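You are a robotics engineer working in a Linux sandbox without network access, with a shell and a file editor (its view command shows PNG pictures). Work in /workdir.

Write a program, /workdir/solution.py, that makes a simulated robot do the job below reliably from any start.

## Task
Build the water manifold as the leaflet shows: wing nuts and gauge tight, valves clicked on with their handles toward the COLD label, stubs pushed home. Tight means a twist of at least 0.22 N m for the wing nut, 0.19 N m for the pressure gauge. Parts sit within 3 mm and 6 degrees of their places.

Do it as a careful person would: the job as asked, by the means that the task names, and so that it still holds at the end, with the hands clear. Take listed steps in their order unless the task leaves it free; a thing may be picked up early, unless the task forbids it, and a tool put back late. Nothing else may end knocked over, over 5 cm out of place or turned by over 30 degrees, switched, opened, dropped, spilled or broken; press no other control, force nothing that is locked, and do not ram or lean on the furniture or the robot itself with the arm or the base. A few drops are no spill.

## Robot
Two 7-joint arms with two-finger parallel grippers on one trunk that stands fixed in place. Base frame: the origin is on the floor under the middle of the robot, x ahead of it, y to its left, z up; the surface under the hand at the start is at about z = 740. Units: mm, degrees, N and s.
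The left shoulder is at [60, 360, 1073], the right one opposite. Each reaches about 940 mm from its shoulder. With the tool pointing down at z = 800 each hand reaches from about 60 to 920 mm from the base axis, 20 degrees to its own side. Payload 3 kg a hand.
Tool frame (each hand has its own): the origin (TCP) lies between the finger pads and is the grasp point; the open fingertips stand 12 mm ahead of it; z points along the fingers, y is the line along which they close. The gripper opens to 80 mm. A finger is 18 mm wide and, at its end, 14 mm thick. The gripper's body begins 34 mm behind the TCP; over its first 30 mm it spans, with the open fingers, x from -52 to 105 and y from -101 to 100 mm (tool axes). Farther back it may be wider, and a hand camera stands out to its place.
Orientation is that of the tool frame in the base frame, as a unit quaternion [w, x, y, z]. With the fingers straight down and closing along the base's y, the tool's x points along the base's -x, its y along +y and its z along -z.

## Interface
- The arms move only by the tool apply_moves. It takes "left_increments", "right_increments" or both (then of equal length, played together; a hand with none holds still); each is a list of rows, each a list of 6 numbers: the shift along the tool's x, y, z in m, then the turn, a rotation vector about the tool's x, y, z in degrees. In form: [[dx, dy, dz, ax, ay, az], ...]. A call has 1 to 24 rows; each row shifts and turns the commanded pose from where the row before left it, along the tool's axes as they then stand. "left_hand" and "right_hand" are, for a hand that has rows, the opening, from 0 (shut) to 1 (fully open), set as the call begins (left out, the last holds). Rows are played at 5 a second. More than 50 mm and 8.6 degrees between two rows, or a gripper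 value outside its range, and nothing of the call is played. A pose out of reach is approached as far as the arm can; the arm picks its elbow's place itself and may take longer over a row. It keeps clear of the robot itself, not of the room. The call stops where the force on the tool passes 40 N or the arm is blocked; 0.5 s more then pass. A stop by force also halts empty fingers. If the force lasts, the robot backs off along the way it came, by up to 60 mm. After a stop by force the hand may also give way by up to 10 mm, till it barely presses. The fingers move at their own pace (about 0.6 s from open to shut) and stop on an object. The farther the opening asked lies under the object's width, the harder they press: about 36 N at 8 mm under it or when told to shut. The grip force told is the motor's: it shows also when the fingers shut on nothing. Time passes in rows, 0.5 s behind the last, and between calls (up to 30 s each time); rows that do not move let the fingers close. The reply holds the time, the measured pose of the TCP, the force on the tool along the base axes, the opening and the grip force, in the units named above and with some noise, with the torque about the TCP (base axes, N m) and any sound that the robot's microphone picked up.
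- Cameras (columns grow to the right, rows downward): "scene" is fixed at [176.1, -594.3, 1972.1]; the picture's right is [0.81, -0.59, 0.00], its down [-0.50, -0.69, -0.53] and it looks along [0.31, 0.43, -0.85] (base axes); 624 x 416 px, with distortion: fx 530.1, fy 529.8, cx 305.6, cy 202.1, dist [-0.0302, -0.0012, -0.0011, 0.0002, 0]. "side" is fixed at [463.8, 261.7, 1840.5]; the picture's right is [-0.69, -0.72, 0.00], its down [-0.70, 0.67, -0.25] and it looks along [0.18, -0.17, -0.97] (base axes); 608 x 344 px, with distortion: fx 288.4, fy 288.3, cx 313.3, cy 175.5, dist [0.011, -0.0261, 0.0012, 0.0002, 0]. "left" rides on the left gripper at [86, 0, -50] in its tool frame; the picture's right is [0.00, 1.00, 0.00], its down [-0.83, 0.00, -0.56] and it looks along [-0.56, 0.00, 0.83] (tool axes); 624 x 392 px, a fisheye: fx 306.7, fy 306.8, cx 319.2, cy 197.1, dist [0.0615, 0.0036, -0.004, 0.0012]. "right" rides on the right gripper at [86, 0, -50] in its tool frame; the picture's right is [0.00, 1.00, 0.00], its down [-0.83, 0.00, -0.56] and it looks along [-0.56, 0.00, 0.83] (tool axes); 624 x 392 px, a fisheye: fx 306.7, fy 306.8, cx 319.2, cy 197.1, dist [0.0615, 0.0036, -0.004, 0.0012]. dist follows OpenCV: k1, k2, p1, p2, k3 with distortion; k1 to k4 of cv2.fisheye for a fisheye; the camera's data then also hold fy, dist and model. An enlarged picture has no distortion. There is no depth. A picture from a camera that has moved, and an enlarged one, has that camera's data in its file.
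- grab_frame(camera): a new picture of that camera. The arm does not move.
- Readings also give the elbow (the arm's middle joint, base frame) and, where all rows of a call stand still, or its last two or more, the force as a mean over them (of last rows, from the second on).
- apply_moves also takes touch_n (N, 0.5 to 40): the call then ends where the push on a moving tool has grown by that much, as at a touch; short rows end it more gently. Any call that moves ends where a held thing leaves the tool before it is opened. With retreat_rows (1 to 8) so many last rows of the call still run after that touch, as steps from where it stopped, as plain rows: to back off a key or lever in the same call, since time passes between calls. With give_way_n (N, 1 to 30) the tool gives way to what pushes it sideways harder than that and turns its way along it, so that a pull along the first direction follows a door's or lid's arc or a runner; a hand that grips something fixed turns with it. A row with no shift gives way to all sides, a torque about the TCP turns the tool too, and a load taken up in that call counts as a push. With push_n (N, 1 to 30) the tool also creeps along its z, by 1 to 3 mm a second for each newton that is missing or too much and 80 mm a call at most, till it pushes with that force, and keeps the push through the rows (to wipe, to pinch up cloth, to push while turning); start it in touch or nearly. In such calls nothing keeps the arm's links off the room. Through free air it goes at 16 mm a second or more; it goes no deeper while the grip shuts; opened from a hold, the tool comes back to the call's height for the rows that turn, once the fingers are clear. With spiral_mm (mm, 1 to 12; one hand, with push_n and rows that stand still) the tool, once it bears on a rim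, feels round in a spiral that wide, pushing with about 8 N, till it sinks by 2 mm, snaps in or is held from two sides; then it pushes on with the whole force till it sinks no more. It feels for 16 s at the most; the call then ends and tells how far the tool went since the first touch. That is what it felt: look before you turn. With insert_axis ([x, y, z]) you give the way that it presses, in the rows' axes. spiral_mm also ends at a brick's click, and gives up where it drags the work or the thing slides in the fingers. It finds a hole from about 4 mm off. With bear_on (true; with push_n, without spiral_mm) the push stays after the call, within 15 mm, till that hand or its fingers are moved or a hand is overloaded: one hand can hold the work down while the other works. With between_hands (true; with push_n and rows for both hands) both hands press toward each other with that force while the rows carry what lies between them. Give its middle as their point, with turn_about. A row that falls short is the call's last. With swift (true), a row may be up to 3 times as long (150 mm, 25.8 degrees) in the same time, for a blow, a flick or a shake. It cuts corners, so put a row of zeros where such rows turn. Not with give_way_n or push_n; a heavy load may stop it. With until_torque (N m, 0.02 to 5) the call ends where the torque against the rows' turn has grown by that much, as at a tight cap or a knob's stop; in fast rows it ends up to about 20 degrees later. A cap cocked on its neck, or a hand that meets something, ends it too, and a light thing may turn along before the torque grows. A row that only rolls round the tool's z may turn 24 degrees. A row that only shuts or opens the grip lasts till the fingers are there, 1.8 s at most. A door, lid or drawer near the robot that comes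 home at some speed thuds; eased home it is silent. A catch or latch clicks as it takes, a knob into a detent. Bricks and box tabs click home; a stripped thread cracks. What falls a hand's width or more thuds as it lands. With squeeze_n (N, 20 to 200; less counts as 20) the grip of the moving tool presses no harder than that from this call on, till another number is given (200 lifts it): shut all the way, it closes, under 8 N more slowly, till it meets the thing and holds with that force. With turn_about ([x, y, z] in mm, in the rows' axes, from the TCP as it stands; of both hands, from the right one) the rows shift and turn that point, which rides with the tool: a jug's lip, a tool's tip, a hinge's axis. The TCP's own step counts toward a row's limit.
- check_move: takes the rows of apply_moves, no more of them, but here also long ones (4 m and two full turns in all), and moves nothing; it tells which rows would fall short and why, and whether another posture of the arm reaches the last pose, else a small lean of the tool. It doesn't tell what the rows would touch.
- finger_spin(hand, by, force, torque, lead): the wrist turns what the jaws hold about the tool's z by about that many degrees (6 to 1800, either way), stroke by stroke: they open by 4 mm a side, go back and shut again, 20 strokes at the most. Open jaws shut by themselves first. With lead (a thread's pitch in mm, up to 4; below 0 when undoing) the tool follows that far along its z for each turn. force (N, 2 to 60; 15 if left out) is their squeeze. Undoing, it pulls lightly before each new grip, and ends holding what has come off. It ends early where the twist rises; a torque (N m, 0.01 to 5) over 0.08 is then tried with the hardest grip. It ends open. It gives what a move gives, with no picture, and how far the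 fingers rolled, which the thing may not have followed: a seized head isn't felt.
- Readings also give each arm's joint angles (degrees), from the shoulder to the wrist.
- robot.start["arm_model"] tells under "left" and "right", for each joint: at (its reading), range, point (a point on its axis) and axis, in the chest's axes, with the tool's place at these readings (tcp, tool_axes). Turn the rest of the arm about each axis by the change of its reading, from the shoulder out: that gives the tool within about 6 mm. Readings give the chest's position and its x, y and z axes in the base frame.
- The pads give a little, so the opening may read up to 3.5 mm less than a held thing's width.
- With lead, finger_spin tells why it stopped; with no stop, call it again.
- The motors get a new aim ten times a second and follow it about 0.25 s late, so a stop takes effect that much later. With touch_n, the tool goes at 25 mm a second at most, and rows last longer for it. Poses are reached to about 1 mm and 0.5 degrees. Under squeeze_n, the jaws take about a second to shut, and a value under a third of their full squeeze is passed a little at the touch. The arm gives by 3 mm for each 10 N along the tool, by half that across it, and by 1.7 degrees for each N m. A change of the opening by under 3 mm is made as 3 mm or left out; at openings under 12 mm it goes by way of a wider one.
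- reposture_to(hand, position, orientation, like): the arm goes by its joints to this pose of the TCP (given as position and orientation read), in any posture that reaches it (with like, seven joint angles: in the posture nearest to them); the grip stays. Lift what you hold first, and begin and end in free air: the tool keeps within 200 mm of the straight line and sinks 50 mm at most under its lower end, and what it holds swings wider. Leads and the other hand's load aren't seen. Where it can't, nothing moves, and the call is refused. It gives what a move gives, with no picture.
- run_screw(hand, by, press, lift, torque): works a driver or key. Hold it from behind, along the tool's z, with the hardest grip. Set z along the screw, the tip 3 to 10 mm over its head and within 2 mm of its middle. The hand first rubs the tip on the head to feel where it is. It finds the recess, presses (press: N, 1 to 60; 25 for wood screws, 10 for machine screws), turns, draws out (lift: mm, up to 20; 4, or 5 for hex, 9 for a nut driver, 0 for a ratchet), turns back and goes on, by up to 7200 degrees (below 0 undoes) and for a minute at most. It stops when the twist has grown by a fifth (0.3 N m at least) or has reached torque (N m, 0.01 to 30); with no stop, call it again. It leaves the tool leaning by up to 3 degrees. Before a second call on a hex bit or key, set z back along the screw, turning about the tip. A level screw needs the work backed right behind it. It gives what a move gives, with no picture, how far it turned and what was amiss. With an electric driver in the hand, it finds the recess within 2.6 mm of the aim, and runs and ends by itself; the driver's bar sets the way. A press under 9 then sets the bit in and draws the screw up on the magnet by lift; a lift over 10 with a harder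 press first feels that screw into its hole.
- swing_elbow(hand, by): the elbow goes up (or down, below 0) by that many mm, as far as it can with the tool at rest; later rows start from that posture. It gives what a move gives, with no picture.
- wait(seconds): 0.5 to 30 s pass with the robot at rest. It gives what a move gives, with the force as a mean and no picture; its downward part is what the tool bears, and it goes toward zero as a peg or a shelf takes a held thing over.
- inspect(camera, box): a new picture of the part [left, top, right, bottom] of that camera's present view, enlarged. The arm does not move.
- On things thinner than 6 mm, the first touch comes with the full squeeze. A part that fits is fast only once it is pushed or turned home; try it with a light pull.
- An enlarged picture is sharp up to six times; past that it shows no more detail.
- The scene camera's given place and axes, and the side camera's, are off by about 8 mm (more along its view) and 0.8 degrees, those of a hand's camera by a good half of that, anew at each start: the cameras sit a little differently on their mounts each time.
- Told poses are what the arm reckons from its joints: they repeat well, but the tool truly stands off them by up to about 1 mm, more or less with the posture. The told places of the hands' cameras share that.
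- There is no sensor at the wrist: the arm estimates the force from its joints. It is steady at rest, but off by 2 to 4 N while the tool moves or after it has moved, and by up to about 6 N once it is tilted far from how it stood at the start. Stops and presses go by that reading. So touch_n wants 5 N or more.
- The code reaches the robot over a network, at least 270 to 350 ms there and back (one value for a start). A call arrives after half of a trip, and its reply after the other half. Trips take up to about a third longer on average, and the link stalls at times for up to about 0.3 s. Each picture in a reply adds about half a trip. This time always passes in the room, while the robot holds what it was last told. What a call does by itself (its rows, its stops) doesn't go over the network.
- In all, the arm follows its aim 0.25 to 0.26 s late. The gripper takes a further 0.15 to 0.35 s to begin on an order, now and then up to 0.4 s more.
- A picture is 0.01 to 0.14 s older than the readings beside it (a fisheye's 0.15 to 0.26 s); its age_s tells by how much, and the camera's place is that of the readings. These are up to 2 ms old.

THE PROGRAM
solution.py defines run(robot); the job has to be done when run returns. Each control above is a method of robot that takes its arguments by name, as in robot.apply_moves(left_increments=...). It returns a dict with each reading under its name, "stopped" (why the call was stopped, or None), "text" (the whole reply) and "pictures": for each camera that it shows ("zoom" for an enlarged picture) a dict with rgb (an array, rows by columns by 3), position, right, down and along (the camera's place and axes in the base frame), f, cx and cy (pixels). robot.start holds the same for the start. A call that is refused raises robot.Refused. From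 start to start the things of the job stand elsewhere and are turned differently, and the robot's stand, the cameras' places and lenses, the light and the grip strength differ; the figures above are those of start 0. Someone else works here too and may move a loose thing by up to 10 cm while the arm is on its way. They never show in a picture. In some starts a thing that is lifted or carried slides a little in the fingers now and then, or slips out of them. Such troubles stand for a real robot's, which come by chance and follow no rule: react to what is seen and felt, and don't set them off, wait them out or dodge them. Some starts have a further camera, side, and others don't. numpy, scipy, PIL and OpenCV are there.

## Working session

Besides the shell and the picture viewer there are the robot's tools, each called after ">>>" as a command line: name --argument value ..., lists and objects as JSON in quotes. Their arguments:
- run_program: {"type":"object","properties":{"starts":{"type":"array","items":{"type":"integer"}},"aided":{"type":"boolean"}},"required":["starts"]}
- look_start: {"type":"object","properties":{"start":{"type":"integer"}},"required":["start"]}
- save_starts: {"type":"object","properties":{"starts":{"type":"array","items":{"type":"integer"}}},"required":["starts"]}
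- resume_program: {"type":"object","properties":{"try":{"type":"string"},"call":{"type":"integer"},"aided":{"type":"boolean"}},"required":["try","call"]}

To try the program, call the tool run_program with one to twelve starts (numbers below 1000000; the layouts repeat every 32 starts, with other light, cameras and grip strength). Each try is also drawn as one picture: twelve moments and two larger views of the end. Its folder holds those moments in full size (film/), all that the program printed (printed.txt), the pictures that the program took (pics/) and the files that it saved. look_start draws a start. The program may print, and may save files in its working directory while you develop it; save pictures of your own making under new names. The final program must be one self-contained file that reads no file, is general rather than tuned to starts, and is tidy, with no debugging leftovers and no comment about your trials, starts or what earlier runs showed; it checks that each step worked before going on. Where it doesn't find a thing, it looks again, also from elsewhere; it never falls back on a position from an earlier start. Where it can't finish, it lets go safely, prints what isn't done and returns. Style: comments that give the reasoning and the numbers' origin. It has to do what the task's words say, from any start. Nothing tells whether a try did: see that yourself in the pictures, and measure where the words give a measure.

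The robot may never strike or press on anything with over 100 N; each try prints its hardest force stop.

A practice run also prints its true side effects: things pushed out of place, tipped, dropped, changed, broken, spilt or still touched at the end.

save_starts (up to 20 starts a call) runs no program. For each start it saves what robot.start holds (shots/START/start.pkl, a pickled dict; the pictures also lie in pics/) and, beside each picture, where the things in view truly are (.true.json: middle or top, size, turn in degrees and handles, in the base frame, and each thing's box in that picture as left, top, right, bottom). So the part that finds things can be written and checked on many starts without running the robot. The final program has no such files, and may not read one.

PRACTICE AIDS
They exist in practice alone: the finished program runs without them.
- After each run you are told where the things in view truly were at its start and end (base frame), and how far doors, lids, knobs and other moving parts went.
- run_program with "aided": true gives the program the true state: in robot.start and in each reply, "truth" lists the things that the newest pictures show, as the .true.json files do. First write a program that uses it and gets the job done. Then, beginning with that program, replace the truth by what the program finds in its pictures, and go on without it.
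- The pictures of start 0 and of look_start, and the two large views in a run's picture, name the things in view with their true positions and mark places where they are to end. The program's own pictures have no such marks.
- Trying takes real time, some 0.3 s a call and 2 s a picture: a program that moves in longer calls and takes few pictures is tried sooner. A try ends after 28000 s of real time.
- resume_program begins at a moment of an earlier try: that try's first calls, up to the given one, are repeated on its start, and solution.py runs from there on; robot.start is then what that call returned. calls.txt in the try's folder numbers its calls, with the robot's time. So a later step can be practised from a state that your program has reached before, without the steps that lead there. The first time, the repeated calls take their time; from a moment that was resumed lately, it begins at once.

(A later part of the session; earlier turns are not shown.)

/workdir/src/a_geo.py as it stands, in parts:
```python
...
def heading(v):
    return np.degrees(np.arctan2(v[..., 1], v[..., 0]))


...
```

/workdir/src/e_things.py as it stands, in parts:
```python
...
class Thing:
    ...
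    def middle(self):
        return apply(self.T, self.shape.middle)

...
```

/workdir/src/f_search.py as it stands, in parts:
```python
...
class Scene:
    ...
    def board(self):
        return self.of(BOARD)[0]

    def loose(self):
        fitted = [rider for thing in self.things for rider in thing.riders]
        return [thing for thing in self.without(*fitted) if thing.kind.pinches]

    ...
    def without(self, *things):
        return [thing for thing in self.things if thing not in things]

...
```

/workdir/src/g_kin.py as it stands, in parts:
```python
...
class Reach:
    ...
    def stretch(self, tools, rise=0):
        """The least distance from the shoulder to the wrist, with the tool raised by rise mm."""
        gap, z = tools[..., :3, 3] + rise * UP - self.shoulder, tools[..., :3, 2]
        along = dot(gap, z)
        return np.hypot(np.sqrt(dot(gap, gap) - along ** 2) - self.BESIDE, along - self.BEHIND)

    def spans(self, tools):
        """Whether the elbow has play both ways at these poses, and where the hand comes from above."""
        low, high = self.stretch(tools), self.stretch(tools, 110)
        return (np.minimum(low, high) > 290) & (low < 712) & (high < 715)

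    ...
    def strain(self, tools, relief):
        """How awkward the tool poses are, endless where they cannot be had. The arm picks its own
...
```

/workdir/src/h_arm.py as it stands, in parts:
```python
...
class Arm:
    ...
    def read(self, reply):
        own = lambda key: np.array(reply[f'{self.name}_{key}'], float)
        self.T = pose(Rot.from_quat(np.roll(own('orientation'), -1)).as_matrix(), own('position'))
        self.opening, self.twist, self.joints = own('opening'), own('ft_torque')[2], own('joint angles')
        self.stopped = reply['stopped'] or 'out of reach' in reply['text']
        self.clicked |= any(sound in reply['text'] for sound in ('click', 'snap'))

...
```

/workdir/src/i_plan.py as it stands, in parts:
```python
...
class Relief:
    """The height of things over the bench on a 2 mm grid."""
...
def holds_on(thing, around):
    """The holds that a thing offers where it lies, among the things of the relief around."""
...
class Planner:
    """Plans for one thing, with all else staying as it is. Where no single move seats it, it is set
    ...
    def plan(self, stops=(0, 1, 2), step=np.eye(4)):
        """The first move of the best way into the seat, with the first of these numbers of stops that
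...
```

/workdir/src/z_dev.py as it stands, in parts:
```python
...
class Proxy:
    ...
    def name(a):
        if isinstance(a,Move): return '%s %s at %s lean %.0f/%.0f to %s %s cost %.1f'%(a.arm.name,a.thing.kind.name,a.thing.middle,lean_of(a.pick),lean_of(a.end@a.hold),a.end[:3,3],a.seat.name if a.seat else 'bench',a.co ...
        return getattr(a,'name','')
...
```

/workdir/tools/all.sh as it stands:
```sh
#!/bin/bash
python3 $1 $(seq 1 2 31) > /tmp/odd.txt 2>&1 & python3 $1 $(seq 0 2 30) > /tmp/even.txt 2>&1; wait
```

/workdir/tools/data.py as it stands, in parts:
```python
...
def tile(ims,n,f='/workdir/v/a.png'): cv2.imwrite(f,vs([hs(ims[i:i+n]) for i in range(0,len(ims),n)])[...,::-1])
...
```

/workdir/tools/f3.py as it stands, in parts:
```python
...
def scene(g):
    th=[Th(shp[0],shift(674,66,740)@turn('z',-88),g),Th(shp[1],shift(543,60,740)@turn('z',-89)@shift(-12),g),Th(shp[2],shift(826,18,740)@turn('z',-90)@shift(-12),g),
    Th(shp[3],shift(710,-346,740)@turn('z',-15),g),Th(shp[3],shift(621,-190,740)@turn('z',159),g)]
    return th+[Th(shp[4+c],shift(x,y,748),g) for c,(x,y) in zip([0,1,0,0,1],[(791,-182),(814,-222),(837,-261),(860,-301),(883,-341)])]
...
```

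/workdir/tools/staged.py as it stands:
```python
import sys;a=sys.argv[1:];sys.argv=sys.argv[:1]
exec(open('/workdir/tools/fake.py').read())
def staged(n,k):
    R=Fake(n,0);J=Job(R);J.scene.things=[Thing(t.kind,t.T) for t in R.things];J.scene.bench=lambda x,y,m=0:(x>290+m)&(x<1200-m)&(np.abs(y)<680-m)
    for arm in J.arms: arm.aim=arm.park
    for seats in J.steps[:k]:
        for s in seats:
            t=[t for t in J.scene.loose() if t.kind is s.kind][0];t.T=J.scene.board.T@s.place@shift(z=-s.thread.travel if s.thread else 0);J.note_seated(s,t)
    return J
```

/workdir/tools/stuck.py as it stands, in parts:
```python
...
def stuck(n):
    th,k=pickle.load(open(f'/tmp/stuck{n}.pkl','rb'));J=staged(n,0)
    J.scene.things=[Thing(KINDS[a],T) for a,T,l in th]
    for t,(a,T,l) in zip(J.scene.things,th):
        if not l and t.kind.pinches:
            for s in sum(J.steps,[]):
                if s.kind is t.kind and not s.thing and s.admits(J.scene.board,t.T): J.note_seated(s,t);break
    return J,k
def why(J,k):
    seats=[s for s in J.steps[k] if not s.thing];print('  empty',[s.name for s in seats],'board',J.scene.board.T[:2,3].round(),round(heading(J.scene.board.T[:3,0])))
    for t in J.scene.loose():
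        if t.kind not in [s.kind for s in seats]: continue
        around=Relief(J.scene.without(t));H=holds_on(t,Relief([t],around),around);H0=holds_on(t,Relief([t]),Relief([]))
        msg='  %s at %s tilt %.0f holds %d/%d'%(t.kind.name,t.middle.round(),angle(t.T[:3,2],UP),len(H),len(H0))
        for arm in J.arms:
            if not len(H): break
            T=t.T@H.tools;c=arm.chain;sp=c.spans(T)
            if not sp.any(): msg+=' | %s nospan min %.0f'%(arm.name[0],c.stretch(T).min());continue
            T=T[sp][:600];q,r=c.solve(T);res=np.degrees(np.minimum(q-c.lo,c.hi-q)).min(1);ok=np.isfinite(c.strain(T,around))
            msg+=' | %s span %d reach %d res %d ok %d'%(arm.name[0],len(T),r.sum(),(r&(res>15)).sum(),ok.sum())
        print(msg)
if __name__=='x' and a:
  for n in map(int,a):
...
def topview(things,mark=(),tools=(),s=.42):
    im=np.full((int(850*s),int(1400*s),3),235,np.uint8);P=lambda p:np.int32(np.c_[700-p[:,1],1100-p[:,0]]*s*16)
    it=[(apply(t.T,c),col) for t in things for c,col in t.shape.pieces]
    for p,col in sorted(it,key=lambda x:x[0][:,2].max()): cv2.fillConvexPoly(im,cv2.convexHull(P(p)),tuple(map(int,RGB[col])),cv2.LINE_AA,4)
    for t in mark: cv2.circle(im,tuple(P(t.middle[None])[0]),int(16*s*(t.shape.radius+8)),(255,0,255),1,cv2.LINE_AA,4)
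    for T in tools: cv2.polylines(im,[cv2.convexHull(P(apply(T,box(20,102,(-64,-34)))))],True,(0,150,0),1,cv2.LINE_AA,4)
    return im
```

```bash
cd /workdir
time tools/all.sh tools/plan.py; cat /tmp/even.txt /tmp/odd.txt | sort -n | cut -c1-330
```

```text
0 OK moves 28 cpu 15 worst 2.0 lm0/0 lm15/15 rs20/20 rs0/0 rn10/10* ln45/45 rn10/10* rn45/45 lg5/5 rv37/55* rv0/0 lv2/2* lv52/40* lv0/0 lv13/13* rv52/40* rv0/0 lv12/12* lv42/50* rv5/5 lv17/14* lv52/40* lv15/15 rs15/15 rs5/5 rs20/20 rs10/10 rs15/15
1 OK moves 29 cpu 16 worst 2.8 rm10/10 rm1/0 rs5/5 rs25/25* rs0/0 rn5/5* rn45/45 rn10/10* rn45/45 lg0/0 lv7/7* lv47/45* rv0/0 lv12/12* lv47/45* rv0/0 lv23/23* lv52/50* lv0/0 lv52/40* lv0/0 lv18/18* lv42/50* lv15/15 rs0/0 rs0/0 rs0/0 rs0/0 rs0/0
2 FAIL no way to bring the gauge moves 8 cpu 3 worst 0.5 lm0/0 lm10/10 ls0/0 rs10/10 rn5/5* ln45/45 rn25/25* ln45/45
3 OK moves 27 cpu 13 worst 1.5 lm0/0 lm10/10 rs15/15 rs5/5 rn15/15* rn45/45 rn10/10* rn45/45 lg0/0 rv34/40* lv0/0 lv52/40* lv5/5 rv3/3* lv47/45* lv5/5 lv3/3* lv47/45* lv0/0 lv8/8* lv42/50* lv0/0 rs0/0 rs0/0 rs0/0 rs0/0 rs0/0
4 OK moves 27 cpu 16 worst 1.8 rm15/15 lm0/0 ls0/0 rs10/10 rn50/40 rn5/5* ln45/45 lg5/5 lv42/50* lv0/0 lv23/23* lv47/45* lv0/0 lv22/22* lv52/40* lv0/0 lv7/7* lv52/40* lv0/0 lv11/13* lv52/40* lv0/0 ls5/5 ls5/5 rs0/0 rs0/0 rs0/0
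5 OK moves 27 cpu 14 worst 1.7 rm5/5 lm5/5 ls20/20 rs15/15 rn20/20* rn45/45 rn10/10* rn45/45 lg0/0 lv42/50* rv0/0 lv42/50* lv0/0 lv12/12* lv52/40* lv0/0 lv3/3* lv52/40* rv5/5 lv12/12* lv52/40* lv15/15 rs0/0 rs0/0 rs0/0 rs0/0 rs0/0
6 FAIL no way to bring the wing nut at the inlet end moves 6 cpu 2 worst 0.4 lm15/15 rm15/15 ls0/0 rs5/5 DRAGrn30/25 ln45/45
7 FAIL no way to bring the cold valve 3 moves 20 cpu 14 worst 1.9 lm0/0 lm5/5 rs10/10 rs20/20* rs0/0 rn45/45 rn5/5* rn45/45 lg0/0 lv47/45* lv0/0 lv2/2* lv52/40* lv0/0 lv23/23* lv52/40* lv0/0 lv17/17* lv52/40* lv10/10
8 FAIL no way to bring the cold valve 3 moves 17 cpu 6 worst 0.7 lm0/0 lm10/10 rs15/15 rs0/0 rn45/45 DRAGrn29/25 rn25/25* rn45/45 lg0/0 lv42/50* lv0/0 rv40/35* rv0/0 lv36/40* lv0/0 lv52/40* lv0/0
9 FAIL no way to bring the cold valve 3 moves 21 cpu 16 worst 2.6 lm1/0 rm30/30 rs5/5 DRAGrs30/25 rs15/15* rs10/10 rn45/45 rn45/45 lg0/0 lv12/12* lv52/40* lv0/0 lv18/18* lv52/40* lv5/5 lv8/8* lv52/40* lv0/0 lv17/11* lv47/45* lv0/0
10 FAIL no way to bring the gauge moves 8 cpu 3 worst 0.8 lm15/15 lm1/0 rs5/5 DRAGls60/25 ls25/25 rn50/40 rn20/20* rn45/45
11 OK moves 27 cpu 14 worst 1.7 rm0/0 rm10/10 rs0/0 rs15/15 rn10/10* ln45/45 rn0/0* rn45/45 lg15/15 rv52/40* lv0/0 lv47/45* lv0/0 lv17/17* lv42/50* lv0/0 lv32/44* lv52/40* lv0/0 lv8/8* lv52/40* lv0/0 rs0/0 rs0/0 rs0/0 rs0/0 rs0/0
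12 OK moves 25 cpu 12 worst 1.3 lm30/30 lm5/5 rs15/15 rs0/0 rn50/40 rn10/10* rn45/45 rg0/0 lv52/40* lv0/0 rv42/50* rv0/0 lv52/40* lv0/0 lv12/12* lv52/40* rv0/0 lv3/3* lv52/40* lv15/15 rs5/5 rs5/5 rs5/5 rs5/5 rs5/5
13 OK moves 25 cpu 10 worst 0.9 lm0/0 rm15/15 rs10/10 rs10/10 rn15/15* rn45/45 rn5/5* rn50/40 lg10/10 lv52/40* lv0/0 lv52/40* lv0/0 lv52/40* lv10/10 rv47/45* rv0/0 lv2/2* lv52/40* lv0/0 rs0/0 rs0/0 rs0/0 rs0/0 rs0/0
14 OK moves 27 cpu 13 worst 1.5 lm10/10 lm15/15 ls0/0 rs15/15* rs5/5 rn45/45 rn10/10* rn45/45 lg10/10 lv52/40* lv0/0 lv47/45* lv5/5 lv35/47* rv52/40* lv0/0 lv3/3* lv52/40* lv0/0 lv13/13* lv47/45* lv10/10 rs0/0 rs0/0 rs0/0 rs0/0 rs0/0
15 OK moves 26 cpu 13 worst 2.2 lm0/0 lm15/15 ls0/0 ls10/10 rn10/10* rn50/40 rn10/10* rn50/40 lg0/0 lv8/8* rv52/40* rv0/0 lv47/45* rv5/5 lv52/40* rv0/0 lv2/2* lv42/50* lv0/0 lv52/40* lv15/15 rs0/0 rs10/10 rs0/0 rs0/0 rs0/0
16 OK moves 25 cpu 13 worst 1.3 rm15/15 rm1/0 rs10/10 rs5/5 ln45/45 ln0/0* rn50/40 lg10/10 rv42/50* rv0/0 lv47/45* rv0/0 lv42/50* lv0/0 lv23/23* lv47/45* lv10/10 lv3/3* lv52/40* lv0/0 rs0/0 rs0/0 rs0/0 rs0/0 rs0/0
17 OK moves 27 cpu 14 worst 1.7 rm1/0 rm15/15 rs10/10 rs0/0 rn35/35* ln45/45 rn10/10* ln45/45 lg10/10 lv52/40* lv0/0 lv42/50* rv0/0 rv13/13* lv52/40* lv10/10 lv2/2* lv42/50* lv0/0 lv3/3* lv52/40* lv0/0 rs0/0 rs0/0 rs0/0 rs0/0 rs0/0
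18 FAIL no way to bring the strap at the inlet end moves 4 cpu 2 worst 0.8 lm30/30 lm15/15 DRAGls30/25 rs5/5
19 OK moves 27 cpu 12 worst 1.5 rm30/30 rm15/15 ls5/5 rs20/20* rs0/0 rn45/45 rn20/20* rn45/45 lg15/15 rv42/50* rv0/0 lv52/40* rv5/5 lv2/2* lv52/40* rv5/5 lv18/6* lv42/50* lv0/0 lv14/12* lv42/50* rv0/0 rs0/0 rs5/5 rs0/0 rs0/0 rs0/0
20 FAIL no way to bring the gauge moves 9 cpu 18 worst 0.5 lm1/0 lm15/15 rs5/5 rs0/0 rn10/10* ln45/45 DRAGrn29/25 rn20/20* rn45/45
21 FAIL no way to bring the cold valve 3 moves 19 cpu 9 worst 1.2 rm10/10 rm35/35* rm0/0 rs10/10 rs0/0 rn0/0* rn45/45 rn30/30* rn45/45 rg0/0 lv36/40* lv5/5 lv37/55* lv15/15 lv42/50* lv5/5 lv7/7* lv52/40* rv0/0
22 OK moves 28 cpu 16 worst 2.2 lm0/0 lm15/15 ls10/10 rs0/0 rn50/40 ln0/0* rn45/45 rg10/10 lv13/13* lv47/45* rv5/5 lv17/17* lv47/45* lv5/5 lv12/12* lv42/50* lv0/0 lv2/2* lv52/40* lv0/0 lv3/3* lv52/40* lv15/15 rs10/10 rs0/0 rs0/0 rs0/0 rs0/0
23 OK moves 29 cpu 15 worst 2.0 rm0/0 lm35/35* rm0/0 rs10/10 rs10/10 rn15/15* rn45/45 rn0/0* rn45/45 lg5/5 rv52/40* rv0/0 lv2/2* lv47/45* lv5/5 lv3/3* lv42/50* lv0/0 lv7/3* lv52/40* lv0/0 lv3/3* lv42/50* lv0/0 rs0/0 rs0/0 rs0/0 rs0/0 rs0/0
24 OK moves 28 cpu 16 worst 2.2 lm0/0 lm10/10 rs20/20 rs10/10 rn45/45 DRAGrn30/25 rn15/15* rn45/45 rg0/0 lv29/45* lv0/0 rv17/17* rv47/45* rv0/0 lv17/17* lv52/40* rv0/0 lv21/7* lv52/40* rv15/15 lv2/2* lv47/45* lv0/0 rs0/0 rs0/0 rs0/0 rs0/0 rs0/0
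25 FAIL no way to bring the strap at the inlet end moves 4 cpu 1 worst 0.3 lm10/10 lm30/30* lm0/0 rs10/10
26 OK moves 26 cpu 13 worst 1.6 lm10/10 rm30/30 rs5/5 rs10/10 ln45/45 rn0/0* rn45/45 lg10/10 lv47/45* lv0/0 lv52/40* lv0/0 lv12/12* lv42/50* lv5/5 lv12/12* lv52/40* lv5/5 lv15/12* lv47/45* lv0/0 rs0/0 rs0/0 rs0/0 rs0/0 rs0/0
27 OK moves 29 cpu 15 worst 1.5 rm1/0 rm30/30 rs10/10 DRAGrs30/25 rs10/10* rs5/5 rn15/15* ln45/45 rn5/5* rn45/45 lg0/0 lv37/40* lv0/0 rv47/45* lv5/5 rv8/8* rv47/45* rv5/5 rv2/2* lv52/40* rv0/0 lv8/8* lv52/40* rv10/10 rs0/0 rs0/0 rs0/0 rs0/0 rs0/0
28 OK moves 28 cpu 14 worst 2.0 lm1/0 rm15/15 ls5/5 rs5/5 rn50/40 DRAGrn30/25 rn15/15* rn45/45 lg0/0 lv42/50* rv5/5 rv2/2* rv52/40* rv0/0 lv13/3* lv47/45* lv10/10 lv2/2* lv42/50* rv0/0 lv8/8* lv52/40* lv15/15 rs0/0 rs0/0 rs0/0 rs0/0 rs0/0
29 FAIL no way to bring the wing nut at the inlet end moves 5 cpu 2 worst 0.2 rm15/15 rm5/5 rs15/15 rs20/20 rn45/45
30 FAIL no way to bring the wing nut at the inlet end moves 6 cpu 2 worst 0.4 rm5/5 rm15/15 rs5/5 rs0/0 rn5/5* rn45/45
31 OK moves 27 cpu 14 worst 1.6 lm1/0 lm15/15 ls0/0 rs5/5 rn5/5* ln45/45 rn0/0* ln45/45 lg10/10 rv37/35* lv0/0 lv47/45* lv0/0 lv7/7* lv52/40* lv5/5 lv12/12* lv52/40* lv10/10 lv20/23* rv42/50* lv10/10 rs0/0 rs0/0 rs0/0 rs0/0 rs0/0
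real	3m13.940s
user	5m51.316s
sys	0m2.355s
```

```bash
cd /workdir; python3 - <<'EOF'
s=open('tools/stuck.py').read()
i=s.index("def why");j=s.index("if __name__")
s=s[:i]+'''def why(J,k):
    seats=[s for s in J.steps[k] if not s.thing];print('  empty',[s.name for s in seats],'board',J.scene.board.T[:2,3].round(),round(heading(J.scene.board.T[:3,0])))
    for t in J.scene.loose():
        if t.kind not in [s.kind for s in seats]: continue
        around=Relief(J.scene.without(t));H=holds_on(t,around);H0=holds_on(t,Relief([]))
        msg='  %s at %s up %s holds %d/%d'%(t.kind.name,t.middle.round(),t.T[2,:3].round(2),len(H),len(H0))
        for arm in J.arms:
            if not len(H): break
            T=H.picks;c=arm.reach;sp=c.spans(T)
            if not sp.any(): msg+=' | %s nospan min %.0f'%(arm.name[0],c.stretch(T).min());continue
            msg+=' | %s span %d ok %d'%(arm.name[0],sp.sum(),np.isfinite(c.strain(T,around)).sum())
        P=Planner(J.scene,J.arms,t,[s for s in seats if s.kind is t.kind][0])
        print(msg,'worth',[[int(np.isfinite(P.worth(r,st)).sum()) for r in range(len(t.kind.rests))] for st in (0,1)])
'''+s[j:]
open('tools/stuck.py','w').write(s)
EOF
cat > /tmp/w1.py <<'EOF'
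exec(open('/workdir/tools/stuck.py').read())
ims=[]
for n in map(int,a):
    J,k=stuck(n);ks=[s.kind for s in J.steps[k] if not s.thing];im=topview(J.scene.things,[t for t in J.scene.loose() if t.kind in ks],s=.36);cv2.putText(im,str(n),(5,20),0,.7,(0,0,0),2);ims.append(im)
tile(ims,3)
EOF
python3 /tmp/w1.py 2 10 20 6 29 30 7 8 9 21 18 25
```

```text
2
  empty ['gauge'] board [592. 153.] -93
  gauge at [624. 343. 775.] up [ 0.08 -0.55 -0.83] holds 174/284 | l span 174 ok 164 | r nospan min 765 worth [[216, 0, 111], [216, 0, 184]]
10
  empty ['gauge'] board [599.  -1.] -90
  gauge at [694. 190. 775.] up [ 0.19 -0.47 -0.86] holds 256/350 | l span 256 ok 248 | r span 32 ok 12 worth [[216, 0, 96], [216, 0, 185]]
20
  empty ['gauge'] board [489. -23.] -33
  gauge at [658.  94. 766.] up [-0. -0. -1.] holds 1920/1998 | l span 1810 ok 1232 | r span 1360 ok 938 worth [[216, 0, 131], [216, 0, 204]]
6
  empty ['wing nut at the inlet end'] board [646. -16.] -95
  wing nut at [ 835. -351.  749.] up [ 0.  1. -0.] holds 20/68 | l nospan min 1037 | r nospan min 744 worth [[200, 51, 0, 0], [200, 170, 0, 0]]
29
  empty ['wing nut at the inlet end'] board [650. -86.] -89
  wing nut at [ 918. -356.  749.] up [-0.  1. -0.] holds 68/68 | l nospan min 969 | r nospan min 779 worth [[200, 61, 0, 0], [200, 172, 0, 0]]
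30
  empty ['wing nut at the inlet end'] board [ 527. -128.] -1
  wing nut at [ 831. -439.  749.] up [-0.  1.  0.] holds 0/68 worth [[194, 30, 0, 0], [194, 132, 0, 0]]
7
  empty ['cold valve 3'] board [485.  91.] -169
  blue valve at [492. 518. 755.] up [ 0.99 -0.16 -0.  ] holds 6/81 | l span 6 ok 4 | r nospan min 845 worth [[215, 0, 0], [215, 56, 52]]
8
  empty ['cold valve 3'] board [409.  -1.] 90
  blue valve at [379. 236. 756.] up [ 0.93  0.26 -0.25] holds 2/87 | l nospan min 223 | r span 2 ok 0 worth [[216, 0, 0], [214, 74, 78]]
9
  empty ['cold valve 3'] board [445.  70.] -144
  blue valve at [651. 328. 758.] up [-0.57 -0.82 -0.01] holds 27/78 | l span 27 ok 17 | r nospan min 763 worth [[212, 0, 0], [216, 45, 46]]
21
  empty ['cold valve 3'] board [540. -72.] 4
  blue valve at [742. 355. 758.] up [ 0.55  0.83 -0.01] holds 242/236 | l span 217 ok 112 | r nospan min 814 worth [[215, 0, 0], [216, 71, 69]]
18
  empty ['strap at the inlet end'] board [583. -63.] -98
  strap at [ 896. -325.  748.] up [ 0. -0.  1.] holds 270/316 | l nospan min 918 | r nospan min 753 worth [[90, 0, 0], [99, 0, 0]]
25
  empty ['strap at the inlet end'] board [660.  -2.] -88
  strap at [ 877. -208.  749.] up [0. 0. 1.] holds 146/316 | l nospan min 910 | r nospan min 714 worth [[123, 0, 0], [131, 0, 0]]
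```

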